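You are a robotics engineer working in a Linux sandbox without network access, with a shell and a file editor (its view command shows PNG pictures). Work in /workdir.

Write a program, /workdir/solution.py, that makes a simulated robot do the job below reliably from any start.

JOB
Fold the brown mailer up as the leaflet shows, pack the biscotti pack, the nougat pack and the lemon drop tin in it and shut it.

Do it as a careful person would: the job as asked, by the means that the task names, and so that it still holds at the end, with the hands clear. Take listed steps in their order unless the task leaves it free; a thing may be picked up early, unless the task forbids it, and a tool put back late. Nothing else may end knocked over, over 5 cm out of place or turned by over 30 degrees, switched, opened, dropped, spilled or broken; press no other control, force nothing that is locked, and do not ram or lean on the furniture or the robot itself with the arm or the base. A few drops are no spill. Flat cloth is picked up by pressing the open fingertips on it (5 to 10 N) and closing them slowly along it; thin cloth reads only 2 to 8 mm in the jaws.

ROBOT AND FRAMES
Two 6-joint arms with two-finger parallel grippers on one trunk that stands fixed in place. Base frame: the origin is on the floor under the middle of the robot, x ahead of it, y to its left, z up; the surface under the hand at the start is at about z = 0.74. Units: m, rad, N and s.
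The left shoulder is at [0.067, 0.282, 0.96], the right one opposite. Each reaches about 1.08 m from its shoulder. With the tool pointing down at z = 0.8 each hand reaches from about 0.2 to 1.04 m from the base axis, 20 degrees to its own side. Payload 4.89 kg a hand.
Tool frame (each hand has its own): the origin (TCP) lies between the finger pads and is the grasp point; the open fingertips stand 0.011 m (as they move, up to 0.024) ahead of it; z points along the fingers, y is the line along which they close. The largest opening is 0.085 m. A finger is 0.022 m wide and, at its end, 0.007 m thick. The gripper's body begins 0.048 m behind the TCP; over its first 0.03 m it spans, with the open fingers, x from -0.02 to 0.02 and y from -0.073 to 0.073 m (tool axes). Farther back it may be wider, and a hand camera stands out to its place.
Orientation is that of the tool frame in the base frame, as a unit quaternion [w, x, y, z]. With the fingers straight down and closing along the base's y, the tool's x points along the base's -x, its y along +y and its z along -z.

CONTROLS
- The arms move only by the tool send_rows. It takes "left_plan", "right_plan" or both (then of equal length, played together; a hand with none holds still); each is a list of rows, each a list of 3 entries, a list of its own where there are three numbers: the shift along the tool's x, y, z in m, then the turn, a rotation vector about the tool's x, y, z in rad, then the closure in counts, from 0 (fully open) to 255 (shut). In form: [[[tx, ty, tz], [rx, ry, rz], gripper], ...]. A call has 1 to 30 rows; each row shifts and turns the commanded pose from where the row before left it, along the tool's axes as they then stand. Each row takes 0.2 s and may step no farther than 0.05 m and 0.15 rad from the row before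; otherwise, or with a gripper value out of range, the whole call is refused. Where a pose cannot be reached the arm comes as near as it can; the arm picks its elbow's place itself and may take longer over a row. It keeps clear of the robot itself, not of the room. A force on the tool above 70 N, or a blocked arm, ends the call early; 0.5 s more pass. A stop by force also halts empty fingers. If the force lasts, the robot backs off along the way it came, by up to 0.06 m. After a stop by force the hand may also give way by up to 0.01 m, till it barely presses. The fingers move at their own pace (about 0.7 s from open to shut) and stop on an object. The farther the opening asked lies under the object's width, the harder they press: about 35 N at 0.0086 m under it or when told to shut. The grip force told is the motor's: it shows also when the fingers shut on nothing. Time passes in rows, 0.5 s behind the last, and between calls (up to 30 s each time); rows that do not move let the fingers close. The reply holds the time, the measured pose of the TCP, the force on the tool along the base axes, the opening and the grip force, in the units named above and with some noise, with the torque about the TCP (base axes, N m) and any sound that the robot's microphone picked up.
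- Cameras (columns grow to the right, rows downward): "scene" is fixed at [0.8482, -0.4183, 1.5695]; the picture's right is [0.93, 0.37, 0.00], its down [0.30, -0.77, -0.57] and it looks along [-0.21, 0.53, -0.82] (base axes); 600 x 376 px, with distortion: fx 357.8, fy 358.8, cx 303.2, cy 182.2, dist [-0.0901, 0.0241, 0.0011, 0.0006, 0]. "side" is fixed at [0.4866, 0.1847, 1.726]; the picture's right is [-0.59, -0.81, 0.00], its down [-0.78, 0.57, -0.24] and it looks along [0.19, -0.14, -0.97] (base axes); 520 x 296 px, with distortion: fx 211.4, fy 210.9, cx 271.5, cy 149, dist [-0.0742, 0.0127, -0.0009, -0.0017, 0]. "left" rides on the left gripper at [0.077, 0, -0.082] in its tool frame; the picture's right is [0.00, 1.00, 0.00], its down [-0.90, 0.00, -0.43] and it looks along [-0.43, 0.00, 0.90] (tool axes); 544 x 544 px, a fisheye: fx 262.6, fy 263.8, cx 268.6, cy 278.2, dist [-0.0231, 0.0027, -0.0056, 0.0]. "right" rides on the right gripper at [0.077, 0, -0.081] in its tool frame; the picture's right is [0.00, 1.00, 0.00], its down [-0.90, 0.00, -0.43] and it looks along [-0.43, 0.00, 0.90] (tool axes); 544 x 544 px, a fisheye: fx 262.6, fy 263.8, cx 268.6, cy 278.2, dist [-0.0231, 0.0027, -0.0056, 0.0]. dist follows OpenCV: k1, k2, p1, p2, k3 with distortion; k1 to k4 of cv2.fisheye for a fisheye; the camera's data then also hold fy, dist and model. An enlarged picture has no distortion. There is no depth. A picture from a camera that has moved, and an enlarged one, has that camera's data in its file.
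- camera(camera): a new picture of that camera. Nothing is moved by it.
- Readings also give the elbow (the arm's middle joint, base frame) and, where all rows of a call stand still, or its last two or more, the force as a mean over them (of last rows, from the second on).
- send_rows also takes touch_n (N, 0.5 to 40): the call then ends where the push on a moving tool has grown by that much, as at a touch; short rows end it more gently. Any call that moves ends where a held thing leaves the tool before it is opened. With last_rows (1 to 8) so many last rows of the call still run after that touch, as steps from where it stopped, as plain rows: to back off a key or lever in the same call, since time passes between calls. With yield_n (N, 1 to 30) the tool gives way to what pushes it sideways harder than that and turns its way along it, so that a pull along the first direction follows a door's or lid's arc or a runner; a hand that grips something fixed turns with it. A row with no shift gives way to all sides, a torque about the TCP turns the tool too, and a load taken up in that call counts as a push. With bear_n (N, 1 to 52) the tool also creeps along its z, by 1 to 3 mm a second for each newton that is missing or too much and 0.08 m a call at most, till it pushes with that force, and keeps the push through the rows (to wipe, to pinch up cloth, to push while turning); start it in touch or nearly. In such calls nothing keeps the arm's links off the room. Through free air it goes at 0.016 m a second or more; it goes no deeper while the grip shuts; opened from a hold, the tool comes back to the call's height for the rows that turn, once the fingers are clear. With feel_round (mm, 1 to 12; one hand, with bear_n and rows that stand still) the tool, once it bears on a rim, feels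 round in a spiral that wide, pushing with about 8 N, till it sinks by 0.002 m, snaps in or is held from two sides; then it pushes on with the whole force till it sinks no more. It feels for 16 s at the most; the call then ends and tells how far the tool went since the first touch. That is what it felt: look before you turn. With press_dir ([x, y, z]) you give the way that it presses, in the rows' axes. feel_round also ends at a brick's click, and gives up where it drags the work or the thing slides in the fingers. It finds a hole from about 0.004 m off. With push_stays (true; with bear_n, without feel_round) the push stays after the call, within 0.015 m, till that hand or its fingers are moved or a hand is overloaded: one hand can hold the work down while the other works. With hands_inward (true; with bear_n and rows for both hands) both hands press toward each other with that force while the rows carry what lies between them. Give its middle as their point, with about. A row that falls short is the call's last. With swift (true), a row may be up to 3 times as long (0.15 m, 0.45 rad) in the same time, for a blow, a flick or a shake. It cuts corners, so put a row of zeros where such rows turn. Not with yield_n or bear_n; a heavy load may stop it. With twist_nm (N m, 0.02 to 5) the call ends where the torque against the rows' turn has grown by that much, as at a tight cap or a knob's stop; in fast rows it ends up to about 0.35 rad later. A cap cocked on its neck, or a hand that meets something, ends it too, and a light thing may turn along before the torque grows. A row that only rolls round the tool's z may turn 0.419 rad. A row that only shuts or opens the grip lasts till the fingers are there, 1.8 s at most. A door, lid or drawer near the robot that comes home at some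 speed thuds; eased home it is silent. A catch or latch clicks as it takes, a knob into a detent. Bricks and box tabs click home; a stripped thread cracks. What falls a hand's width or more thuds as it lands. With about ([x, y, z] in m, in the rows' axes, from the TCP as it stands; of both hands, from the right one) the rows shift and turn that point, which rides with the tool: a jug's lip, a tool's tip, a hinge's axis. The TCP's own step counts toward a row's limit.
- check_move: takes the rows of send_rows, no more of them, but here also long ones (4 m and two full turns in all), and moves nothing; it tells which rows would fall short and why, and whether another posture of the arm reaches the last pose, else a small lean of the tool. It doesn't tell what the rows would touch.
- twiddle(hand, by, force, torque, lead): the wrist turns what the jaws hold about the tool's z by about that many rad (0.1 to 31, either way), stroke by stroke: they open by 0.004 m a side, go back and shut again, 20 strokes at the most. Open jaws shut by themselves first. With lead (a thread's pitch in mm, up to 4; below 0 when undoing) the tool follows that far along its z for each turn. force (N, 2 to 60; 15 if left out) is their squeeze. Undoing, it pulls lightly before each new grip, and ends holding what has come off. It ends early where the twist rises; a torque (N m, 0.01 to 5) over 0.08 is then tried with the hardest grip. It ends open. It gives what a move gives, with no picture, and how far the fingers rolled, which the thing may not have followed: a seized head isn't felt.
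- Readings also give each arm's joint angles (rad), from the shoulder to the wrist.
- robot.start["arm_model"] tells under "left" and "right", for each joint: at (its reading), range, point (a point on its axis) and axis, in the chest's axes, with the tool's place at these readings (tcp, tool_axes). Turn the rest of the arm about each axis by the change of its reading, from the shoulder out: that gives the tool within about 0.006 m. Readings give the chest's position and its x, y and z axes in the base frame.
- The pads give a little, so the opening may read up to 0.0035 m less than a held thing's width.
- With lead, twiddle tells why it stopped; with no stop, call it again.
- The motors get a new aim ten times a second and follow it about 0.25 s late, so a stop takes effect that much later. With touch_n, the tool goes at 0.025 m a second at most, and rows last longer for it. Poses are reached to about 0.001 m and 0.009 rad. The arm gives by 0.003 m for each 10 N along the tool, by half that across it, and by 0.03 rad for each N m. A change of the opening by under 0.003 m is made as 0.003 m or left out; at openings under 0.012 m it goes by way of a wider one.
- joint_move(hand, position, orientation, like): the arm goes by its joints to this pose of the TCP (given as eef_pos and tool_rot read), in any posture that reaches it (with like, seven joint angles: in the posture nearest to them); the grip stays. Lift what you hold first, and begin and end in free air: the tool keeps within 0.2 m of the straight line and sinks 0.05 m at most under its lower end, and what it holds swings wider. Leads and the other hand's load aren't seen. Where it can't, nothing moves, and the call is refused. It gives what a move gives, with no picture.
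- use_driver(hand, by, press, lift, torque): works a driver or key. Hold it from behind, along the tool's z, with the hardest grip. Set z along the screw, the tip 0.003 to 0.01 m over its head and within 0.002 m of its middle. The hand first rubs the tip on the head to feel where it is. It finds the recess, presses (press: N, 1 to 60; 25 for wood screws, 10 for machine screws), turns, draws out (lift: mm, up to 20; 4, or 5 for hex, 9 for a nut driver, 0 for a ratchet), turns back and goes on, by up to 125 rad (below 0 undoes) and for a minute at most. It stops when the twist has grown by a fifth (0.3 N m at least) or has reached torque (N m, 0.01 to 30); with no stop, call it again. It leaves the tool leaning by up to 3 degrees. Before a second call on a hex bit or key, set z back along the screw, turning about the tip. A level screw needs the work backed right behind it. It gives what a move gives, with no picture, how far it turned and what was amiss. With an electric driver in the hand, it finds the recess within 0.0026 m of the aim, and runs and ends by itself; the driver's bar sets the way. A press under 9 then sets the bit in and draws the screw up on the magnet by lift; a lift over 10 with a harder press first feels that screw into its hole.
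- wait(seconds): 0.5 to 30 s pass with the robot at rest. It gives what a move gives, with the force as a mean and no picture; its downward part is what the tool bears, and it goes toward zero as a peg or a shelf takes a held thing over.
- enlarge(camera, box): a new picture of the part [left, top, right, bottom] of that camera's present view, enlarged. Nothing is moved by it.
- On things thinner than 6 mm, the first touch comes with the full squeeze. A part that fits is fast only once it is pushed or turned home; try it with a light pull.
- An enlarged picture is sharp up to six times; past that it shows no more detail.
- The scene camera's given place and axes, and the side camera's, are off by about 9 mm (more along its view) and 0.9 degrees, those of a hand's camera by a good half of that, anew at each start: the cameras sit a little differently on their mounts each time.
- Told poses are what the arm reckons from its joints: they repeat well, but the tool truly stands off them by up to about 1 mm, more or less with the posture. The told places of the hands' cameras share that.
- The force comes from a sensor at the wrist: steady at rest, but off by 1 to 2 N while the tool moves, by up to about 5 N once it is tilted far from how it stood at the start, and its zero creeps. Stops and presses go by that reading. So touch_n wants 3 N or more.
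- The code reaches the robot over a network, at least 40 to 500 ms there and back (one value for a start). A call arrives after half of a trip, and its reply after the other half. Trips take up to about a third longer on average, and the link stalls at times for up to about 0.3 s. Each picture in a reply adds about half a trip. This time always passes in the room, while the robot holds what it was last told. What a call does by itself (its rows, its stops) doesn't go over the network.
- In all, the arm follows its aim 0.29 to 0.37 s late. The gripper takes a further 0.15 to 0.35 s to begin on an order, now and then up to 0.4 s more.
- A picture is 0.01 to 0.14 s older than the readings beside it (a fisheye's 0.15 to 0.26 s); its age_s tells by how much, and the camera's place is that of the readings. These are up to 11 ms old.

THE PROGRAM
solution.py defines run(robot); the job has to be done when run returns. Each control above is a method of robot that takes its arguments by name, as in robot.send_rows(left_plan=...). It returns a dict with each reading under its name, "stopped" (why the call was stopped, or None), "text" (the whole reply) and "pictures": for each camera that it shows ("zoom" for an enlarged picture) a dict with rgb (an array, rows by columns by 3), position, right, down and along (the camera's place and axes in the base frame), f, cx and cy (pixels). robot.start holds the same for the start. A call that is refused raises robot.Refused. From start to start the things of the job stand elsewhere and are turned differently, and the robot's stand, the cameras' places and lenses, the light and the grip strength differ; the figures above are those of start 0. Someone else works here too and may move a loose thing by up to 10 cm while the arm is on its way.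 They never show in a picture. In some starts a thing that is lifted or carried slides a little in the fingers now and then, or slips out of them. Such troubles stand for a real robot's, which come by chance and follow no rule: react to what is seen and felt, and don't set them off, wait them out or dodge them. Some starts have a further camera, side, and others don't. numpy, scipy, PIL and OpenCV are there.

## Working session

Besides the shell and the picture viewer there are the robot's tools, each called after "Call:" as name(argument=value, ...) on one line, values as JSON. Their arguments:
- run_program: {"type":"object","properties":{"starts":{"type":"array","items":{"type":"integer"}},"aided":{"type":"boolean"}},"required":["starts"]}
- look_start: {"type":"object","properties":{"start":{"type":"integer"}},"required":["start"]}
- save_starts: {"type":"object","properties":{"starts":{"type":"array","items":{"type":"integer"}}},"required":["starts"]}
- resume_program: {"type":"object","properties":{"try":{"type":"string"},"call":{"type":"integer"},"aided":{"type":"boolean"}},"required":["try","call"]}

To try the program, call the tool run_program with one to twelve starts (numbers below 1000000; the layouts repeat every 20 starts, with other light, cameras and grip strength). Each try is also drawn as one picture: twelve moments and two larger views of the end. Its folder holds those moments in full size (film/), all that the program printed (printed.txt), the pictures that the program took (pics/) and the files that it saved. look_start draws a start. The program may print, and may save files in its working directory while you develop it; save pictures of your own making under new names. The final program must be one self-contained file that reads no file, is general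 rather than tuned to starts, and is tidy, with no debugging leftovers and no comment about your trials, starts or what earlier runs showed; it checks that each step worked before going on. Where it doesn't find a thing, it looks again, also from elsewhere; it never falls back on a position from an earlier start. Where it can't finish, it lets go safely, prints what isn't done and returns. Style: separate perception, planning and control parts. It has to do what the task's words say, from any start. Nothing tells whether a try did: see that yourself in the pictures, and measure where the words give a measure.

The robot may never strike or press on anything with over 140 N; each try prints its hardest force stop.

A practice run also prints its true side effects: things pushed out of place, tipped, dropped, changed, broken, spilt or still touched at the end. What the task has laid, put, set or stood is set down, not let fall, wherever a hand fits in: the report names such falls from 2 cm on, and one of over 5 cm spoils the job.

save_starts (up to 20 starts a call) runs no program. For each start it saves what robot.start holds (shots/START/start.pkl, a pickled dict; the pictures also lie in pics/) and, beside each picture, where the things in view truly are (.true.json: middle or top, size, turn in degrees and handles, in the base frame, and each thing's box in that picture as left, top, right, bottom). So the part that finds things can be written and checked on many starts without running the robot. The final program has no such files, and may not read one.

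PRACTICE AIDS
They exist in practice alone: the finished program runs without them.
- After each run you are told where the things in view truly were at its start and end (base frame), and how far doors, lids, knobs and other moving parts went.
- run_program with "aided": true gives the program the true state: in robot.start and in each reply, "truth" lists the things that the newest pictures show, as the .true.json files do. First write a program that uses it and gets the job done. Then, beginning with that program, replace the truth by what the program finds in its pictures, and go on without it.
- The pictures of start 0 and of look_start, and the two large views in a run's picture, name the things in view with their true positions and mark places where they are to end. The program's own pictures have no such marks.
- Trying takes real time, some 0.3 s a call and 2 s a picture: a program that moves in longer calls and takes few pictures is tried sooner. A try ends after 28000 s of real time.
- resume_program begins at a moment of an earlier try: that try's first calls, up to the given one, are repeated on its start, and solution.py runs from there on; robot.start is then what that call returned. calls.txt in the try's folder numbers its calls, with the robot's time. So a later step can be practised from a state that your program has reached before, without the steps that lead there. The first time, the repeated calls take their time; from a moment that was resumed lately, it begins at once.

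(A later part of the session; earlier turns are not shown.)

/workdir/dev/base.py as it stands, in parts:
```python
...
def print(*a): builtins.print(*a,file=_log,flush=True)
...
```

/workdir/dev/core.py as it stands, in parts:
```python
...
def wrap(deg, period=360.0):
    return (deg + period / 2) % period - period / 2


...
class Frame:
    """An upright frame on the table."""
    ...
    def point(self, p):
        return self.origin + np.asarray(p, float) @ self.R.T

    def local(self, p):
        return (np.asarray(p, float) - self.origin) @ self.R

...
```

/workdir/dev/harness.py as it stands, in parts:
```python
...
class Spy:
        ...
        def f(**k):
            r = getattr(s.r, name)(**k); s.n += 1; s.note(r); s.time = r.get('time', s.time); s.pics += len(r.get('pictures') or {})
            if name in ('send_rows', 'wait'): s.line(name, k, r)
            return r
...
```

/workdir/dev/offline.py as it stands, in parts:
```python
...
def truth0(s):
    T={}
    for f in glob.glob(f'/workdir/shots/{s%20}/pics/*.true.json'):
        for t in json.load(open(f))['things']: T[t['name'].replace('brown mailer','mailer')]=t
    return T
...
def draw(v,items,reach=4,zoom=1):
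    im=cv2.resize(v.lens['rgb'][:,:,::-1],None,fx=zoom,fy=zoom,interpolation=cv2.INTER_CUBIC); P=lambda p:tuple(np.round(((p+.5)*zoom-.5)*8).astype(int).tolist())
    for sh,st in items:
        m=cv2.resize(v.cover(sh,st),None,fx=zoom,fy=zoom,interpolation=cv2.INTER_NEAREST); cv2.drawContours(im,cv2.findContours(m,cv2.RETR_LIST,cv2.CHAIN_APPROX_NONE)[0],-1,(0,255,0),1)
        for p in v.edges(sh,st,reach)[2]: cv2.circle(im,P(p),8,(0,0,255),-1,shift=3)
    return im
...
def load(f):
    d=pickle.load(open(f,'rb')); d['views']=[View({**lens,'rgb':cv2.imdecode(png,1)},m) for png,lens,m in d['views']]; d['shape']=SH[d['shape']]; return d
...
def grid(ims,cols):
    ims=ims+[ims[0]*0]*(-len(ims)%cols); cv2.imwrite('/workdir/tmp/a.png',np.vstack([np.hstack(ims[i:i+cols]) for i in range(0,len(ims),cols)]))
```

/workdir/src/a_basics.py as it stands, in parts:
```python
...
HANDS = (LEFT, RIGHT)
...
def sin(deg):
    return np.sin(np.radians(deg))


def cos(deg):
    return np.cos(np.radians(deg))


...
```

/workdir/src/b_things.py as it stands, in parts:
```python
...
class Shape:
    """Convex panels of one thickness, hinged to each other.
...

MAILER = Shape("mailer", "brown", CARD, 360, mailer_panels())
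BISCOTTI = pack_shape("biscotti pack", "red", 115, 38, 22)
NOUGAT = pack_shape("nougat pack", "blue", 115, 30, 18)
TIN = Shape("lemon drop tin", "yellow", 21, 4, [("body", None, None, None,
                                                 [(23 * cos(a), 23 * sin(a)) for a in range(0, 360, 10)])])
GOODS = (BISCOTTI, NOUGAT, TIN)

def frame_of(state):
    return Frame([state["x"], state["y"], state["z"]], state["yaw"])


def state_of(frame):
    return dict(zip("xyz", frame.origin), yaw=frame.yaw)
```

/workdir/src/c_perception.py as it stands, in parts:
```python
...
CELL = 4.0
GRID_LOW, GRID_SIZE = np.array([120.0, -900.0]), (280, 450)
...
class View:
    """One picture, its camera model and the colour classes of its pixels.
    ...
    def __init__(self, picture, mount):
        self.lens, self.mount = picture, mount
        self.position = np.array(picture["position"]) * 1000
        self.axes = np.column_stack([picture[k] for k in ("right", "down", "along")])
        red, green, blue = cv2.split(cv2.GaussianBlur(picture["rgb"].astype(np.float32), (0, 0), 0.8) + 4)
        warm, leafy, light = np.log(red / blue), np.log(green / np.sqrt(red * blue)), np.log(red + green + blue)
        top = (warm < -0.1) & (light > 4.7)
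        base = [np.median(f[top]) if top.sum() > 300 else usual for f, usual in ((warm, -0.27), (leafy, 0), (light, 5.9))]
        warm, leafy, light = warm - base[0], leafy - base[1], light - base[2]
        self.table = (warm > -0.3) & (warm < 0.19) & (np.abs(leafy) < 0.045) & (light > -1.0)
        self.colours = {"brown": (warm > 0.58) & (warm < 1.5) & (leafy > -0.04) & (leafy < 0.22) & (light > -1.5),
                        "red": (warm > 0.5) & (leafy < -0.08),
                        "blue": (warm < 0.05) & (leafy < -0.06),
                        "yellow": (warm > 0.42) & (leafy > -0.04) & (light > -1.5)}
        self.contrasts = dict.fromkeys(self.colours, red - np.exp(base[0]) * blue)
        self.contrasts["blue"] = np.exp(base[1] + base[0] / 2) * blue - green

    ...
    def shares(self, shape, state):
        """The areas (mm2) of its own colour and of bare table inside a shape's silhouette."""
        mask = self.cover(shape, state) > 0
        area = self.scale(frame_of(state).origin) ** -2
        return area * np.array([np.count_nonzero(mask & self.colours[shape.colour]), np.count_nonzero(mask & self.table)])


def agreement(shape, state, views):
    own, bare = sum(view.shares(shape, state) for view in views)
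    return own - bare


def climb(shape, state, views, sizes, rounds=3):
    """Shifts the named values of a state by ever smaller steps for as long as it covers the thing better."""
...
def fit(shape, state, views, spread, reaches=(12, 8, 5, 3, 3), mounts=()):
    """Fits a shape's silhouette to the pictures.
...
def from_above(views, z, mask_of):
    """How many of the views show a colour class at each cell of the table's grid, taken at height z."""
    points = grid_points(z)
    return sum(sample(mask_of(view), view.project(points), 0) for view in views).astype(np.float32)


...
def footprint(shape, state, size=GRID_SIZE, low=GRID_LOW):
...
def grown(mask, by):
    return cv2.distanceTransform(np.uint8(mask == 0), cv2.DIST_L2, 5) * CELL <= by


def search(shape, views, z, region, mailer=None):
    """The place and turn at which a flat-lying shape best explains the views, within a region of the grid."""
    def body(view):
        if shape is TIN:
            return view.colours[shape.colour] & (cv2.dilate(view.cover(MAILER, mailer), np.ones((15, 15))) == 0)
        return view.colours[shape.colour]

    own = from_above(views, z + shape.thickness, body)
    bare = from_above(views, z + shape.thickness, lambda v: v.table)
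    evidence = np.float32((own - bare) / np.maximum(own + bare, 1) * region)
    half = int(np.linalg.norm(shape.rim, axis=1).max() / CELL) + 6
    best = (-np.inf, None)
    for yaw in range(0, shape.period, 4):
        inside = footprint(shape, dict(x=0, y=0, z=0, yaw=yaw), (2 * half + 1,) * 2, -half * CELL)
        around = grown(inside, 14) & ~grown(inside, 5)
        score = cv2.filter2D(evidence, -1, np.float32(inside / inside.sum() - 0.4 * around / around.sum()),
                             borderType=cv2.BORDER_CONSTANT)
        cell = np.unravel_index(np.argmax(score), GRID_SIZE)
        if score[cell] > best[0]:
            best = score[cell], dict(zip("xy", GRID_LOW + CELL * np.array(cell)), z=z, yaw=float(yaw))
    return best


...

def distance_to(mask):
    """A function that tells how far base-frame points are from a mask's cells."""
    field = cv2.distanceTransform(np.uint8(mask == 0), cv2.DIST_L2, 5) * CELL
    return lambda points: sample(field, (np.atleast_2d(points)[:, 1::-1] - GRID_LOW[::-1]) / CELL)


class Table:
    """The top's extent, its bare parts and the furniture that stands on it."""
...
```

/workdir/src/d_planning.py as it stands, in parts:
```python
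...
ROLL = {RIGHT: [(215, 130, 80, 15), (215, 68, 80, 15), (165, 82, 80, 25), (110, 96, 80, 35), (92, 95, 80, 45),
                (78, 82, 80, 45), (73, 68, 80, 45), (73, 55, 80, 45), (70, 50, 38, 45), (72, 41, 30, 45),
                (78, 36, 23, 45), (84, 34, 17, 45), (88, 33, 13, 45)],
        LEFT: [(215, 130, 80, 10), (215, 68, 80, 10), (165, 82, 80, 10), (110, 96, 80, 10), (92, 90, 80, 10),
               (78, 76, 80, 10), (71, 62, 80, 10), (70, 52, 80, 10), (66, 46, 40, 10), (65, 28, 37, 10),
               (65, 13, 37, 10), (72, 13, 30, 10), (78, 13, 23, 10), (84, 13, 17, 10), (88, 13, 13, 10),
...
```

View /workdir/tmp/a.png

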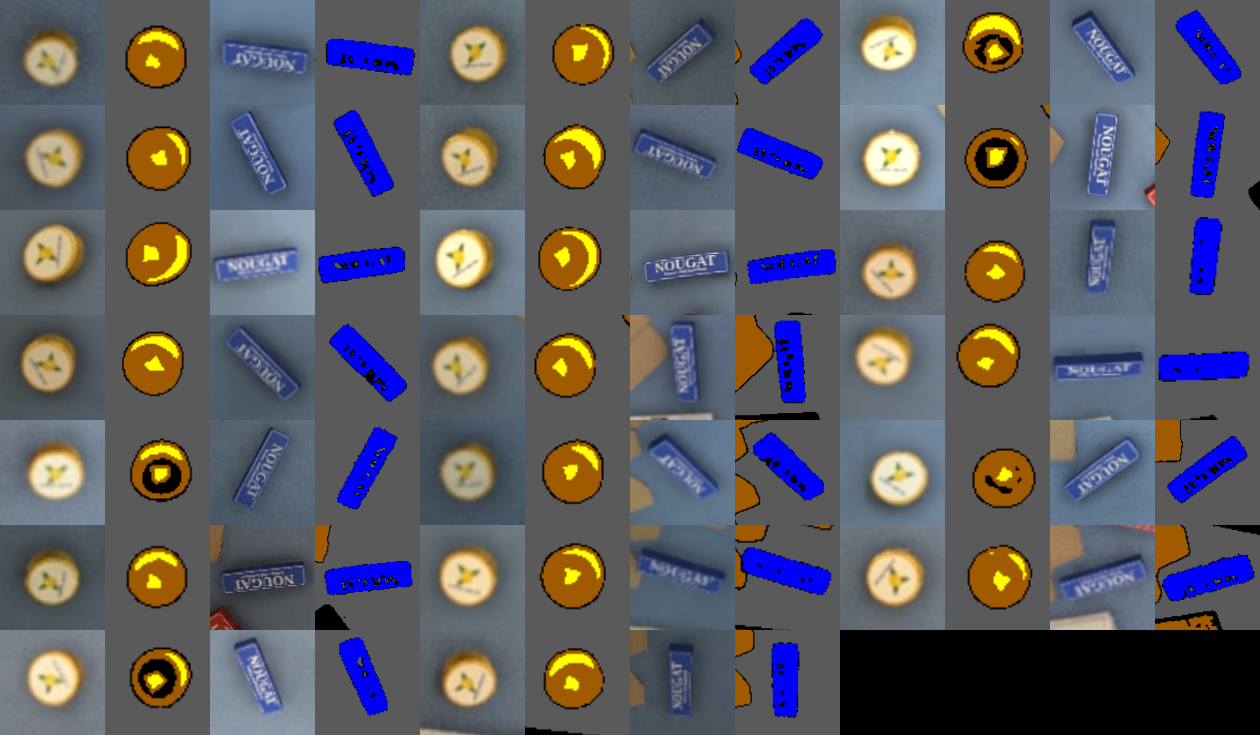

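```bash
cd /workdir
python3 - <<'E'
import re
p='src/c_perception.py'; s=open(p).read()
s=s.replace('''                        "yellow": (warm > 0.42) & (leafy > -0.04) & (light > -1.5)}''',
'''                        "cream": (warm > np.where(light > 0.35, 0.2, 0.42)) & (leafy > -0.04) & (light > -1.5),
                        "gold": (warm > 0.7) & (leafy > 0.18) & (light > -1.3)}''')
a=s.index('def search('); b=s.index('def distance_to(')
s=s[:a]+'''def search(shape, views, z, region):
    """The place and turn at which a flat-lying shape best explains the views, within a region of the grid.

    The tin is much the colour of the card, so the lemon on its label has to be there as well.
    """
    own, bare, gold = (from_above(views, z + shape.thickness, mask_of) for mask_of in
                       (lambda v: v.colours[shape.colour], lambda v: v.table, lambda v: v.colours["gold"]))
    evidence, gold = (np.float32(count / np.maximum(own + bare, 1) * region) for count in (own - bare, gold))
    bonus = cv2.blur(gold, (3, 3)) - cv2.blur(gold, (7, 7)) - 0.35 if shape is TIN else 0
    half = int(np.linalg.norm(shape.rim, axis=1).max() / CELL) + 6
    best = (-np.inf, None)
    for yaw in range(0, shape.period, 4):
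        inside = footprint(shape, dict(x=0, y=0, z=0, yaw=yaw), (2 * half + 1,) * 2, -half * CELL)
        around = grown(inside, 14) & ~grown(inside, 5)
        score = bonus + cv2.filter2D(evidence, -1, np.float32(inside / inside.sum() - 0.4 * around / around.sum()),
                                     borderType=cv2.BORDER_CONSTANT)
        cell = np.unravel_index(np.argmax(score), GRID_SIZE)
        if score[cell] > best[0]:
            best = score[cell], dict(zip("xy", GRID_LOW + CELL * np.array(cell)), z=z, yaw=float(yaw))
    return best


def find(shape, views, z, region):
    """The state of a flat-lying shape, or None if it is not in sight."""
    score, state = search(shape, views, z, region)
    if score > 0.7:
        return fit(shape, state, views, dict(x=15, y=15, yaw=8), (16, 10, 6, 4, 3))[0]
    return None


def confirm(shape, state, views, **spread):
    """The refined state of a good that is about where it was thought to be, else None."""
    found, doubt, quality = fit(shape, state, views, dict(x=10, y=10, yaw=8, **spread), (12, 8, 5, 3))
    own, bare = shares(shape, found, views)
    return found if quality > 0.5 and bare < 0.15 * own and max(doubt["x"], doubt["y"]) < 1.5 else None


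def follow(shape, state, views, angles):
    """The new place of a shape and the named angles, starting from what was known of them."""
    spread = dict(x=6, y=6, yaw=2, **dict.fromkeys(angles, 10))
    bent = climb(shape, state, views, dict.fromkeys(angles, 24))
    guesses = (state, bent, climb(shape, bent, views, dict(x=24, y=24, yaw=8, **dict.fromkeys(angles, 16))))
    fits = [fit(shape, guess, views, spread)[0] for guess in guesses]
    scores = [agreement(shape, found, views) for found in fits]
    return next(found for found, score in zip(fits, scores) if score >= max(scores) - 0.004 * abs(max(scores)))


'''+s[b:]
s=s.replace('''def agreement(shape, state, views):
    own, bare = sum(view.shares(shape, state) for view in views)
''','''def shares(shape, state, views):
    return sum(view.shares(shape, state) for view in views)


def agreement(shape, state, views):
    own, bare = shares(shape, state, views)
''')
open(p,'w').write(s)
p='src/b_things.py'; s=open(p).read()
s=s.replace('''TIN = Shape("lemon drop tin", "yellow", 21, 4, [("body", None, None, None,
                                                 [(23 * cos(a), 23 * sin(a)) for a in range(0, 360, 10)])])
''','''TIN, TIN_RIM = tin_shape("cream"), tin_shape("gold")
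''').replace('''MAILER = Shape(''','''def tin_shape(colour):
    outline = [(23 * cos(deg), 23 * sin(deg)) for deg in range(0, 360, 10)]
    return Shape("lemon drop tin", colour, 21, 4, [("body", None, None, None, outline)])


MAILER = Shape(''')
open(p,'w').write(s)
E
cat > dev/evalf.py <<'E'
"""evalf.py glob : replays follow() on stored views"""
exec(open('/workdir/dev/offline.py').read())
from multiprocessing import Pool
cv2.setNumThreads(1)
def one(f):
    d=load(f); t=d['truth']; t0=time.process_time(); st=follow(MAILER,d['state'],d['views'][:N],d['extra'])
    return f.split('/')[-2][:11]+f[-20:-15],np.hypot(st['x']-t['x'],st['y']-t['y']),abs(wrap(st['yaw']-t['yaw'])),{n:(round(d['state'].get(n,0)),round(st[n]),round(t[n])) for n in d['extra']},time.process_time()-t0
for N in (4,3):
    with Pool() as P: R=P.map(one,sorted(f for g in sys.argv[1:] for f in glob.glob(f'/workdir/runs/{g}*/look_*follow_mai.pkl')))
    print(N,len(R),'pos',np.percentile([r[1] for r in R],[50,90,100]),'yaw',np.percentile([r[2] for r in R],[50,90,100]),'t',np.mean([r[4] for r in R]).round(1))
    for r in R:
        if r[1]>2.5 or any(abs(v[1]-v[2])>(14 if 'ear' in n else 5) for n,v in r[3].items()): print('  ',r[0],round(r[1],1),r[3])
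E
nproc; time python3 dev/evalf.py 052 053
```

```text
2
4 90 pos [0.6 1.1 1.6] yaw [0.2 0.5 0.8] t 0.7
   052_start5_0313 0.9 {'left outer': (44, 40, 50)}
3 90 pos [0.7 1.3 1.7] yaw [0.2 0.5 0.8] t 0.5
   052_start5_0313 1.0 {'left outer': (44, 40, 50)}
real	0m58.670s
user	1m55.340s
sys	0m0.652s
```

```bash
cd /workdir && cat > tmp/t.py <<'E'
exec(open('dev/offline.py').read())
out=[]
for f in sorted(glob.glob('runs/05[23]*/look_*find_lem.pkl')):
    d=load(f); z,reg=d['extra'][:2]; reg=np.unpackbits(reg).reshape(GRID_SIZE)>0; t=d['truth']
    sc,st=search(TIN,d['views'],z,reg); r2=reg&~grown(footprint(TIN,t),30); out.append(f"{sc:.2f}/{search(TIN,d['views'],z,r2)[0]:.2f}/{np.hypot(st['x']-t['x'],st['y']-t['y']):.0f}")
print(*out); out=[]
for s in range(20):
    d=pickle.load(open(f'shots/{s}/start.pkl','rb')); T=truth0(s)
    def S(n): t=T[n]; return dict(x=t['centre'][0]*1000,y=t['centre'][1]*1000,z=740,yaw=t['yaw'])
    vs=[View(d['pictures'][c],np.zeros(6)) for c in HANDS]; tb=Table(vs,740,S('mailer')); reg=tb.top&~tb.fixed; t=S(TIN.name)
    sc,st=search(TIN,vs,740,reg); r2=reg&~grown(footprint(TIN,t),30); out.append(f"{sc:.2f}/{search(TIN,vs,740,r2)[0]:.2f}/{np.hypot(st['x']-t['x'],st['y']-t['y']):.0f}")
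print(*out)
ims=[]
for f,sh,p in (('0373',BISCOTTI,[-235,-2,85]),('0405',NOUGAT,[-236,-1,85]),('0383',BISCOTTI,[-24,-1,3]),('0415',NOUGAT,[-24,-1,25])):
    d=load(f'runs/052_start5/look_{f}_follow_mai.pkl'); B=frame_of(d['state']); v=d['views'][:1]
    for off in ([0,0,0],[8,0,0],[-8,0,4]):
        st=state_of(Frame(B.point(np.add(p,off if p[2]>80 else np.multiply(off,[1,1,0]))),B.yaw)); sp=dict(z=4) if p[2]>80 else {}
        r,doubt,q=fit(sh,st,v,dict(x=10,y=10,yaw=8,**sp),(12,8,5,3)); print(f,off,B.local(frame_of(r).origin)-p,round(q,2),np.array(list(doubt.values())),confirm(sh,st,v,**sp) is not None)
    ims.append(draw(v[0],[(sh,r)]))
grid(ims,2)
E
python3 tmp/t.py
```

```text
1.42/0.60/1 1.23/0.78/1 1.12/0.91/1 1.43/0.74/7 1.32/0.79/1 1.36/0.97/1 1.13/0.72/1 1.44/0.78/7 1.42/0.86/1 1.38/0.78/2 1.26/0.59/3 0.95/0.72/4 1.14/0.71/4 1.45/0.70/2
1.08/0.71/7 1.52/0.69/7 0.98/0.82/7 1.01/0.73/3 0.98/0.69/7 1.02/0.65/4 0.94/0.62/9 0.98/0.73/11 1.28/0.63/7 1.24/0.70/6 1.01/0.72/11 1.05/0.68/13 1.42/0.71/4 1.13/0.75/7 1.40/0.86/7 1.32/0.68/1 1.37/0.68/3 1.08/0.72/4 1.20/0.72/5 1.12/0.66/6
0373 [0, 0, 0] [ 1.2  1.6 -3. ] 1.0 [0.2 0.4 0.2 0.5] True
0373 [8, 0, 0] [ 1.2  1.6 -3. ] 1.0 [0.2 0.4 0.2 0.5] True
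0373 [-8, 0, 4] [ 1.1  1.6 -2.9] 1.0 [0.2 0.4 0.2 0.5] True
0405 [0, 0, 0] [ 1.2  1.2 -3.3] 1.0 [0.2 0.4 0.2 0.6] True
0405 [8, 0, 0] [ 1.2  1.2 -3.3] 1.0 [0.2 0.4 0.2 0.6] True
0405 [-8, 0, 4] [ 1.2  1.2 -3.2] 1.0 [0.2 0.4 0.2 0.6] True
0383 [0, 0, 0] [-1.4  0.8  0. ] 0.98 [0.2 0.5 0.4] True
0383 [8, 0, 0] [-1.3  0.8  0. ] 0.98 [0.2 0.5 0.4] True
0383 [-8, 0, 4] [-1.4  0.8  0. ] 0.98 [0.2 0.5 0.4] True
0415 [0, 0, 0] [-1.3  0.5  0. ] 0.74 [0.3 0.5 0.4] True
0415 [8, 0, 0] [-1.1  0.5  0. ] 0.72 [0.3 0.5 0.4] True
0415 [-8, 0, 4] [-1.1  0.5  0. ] 0.72 [0.3 0.5 0.4] True
```

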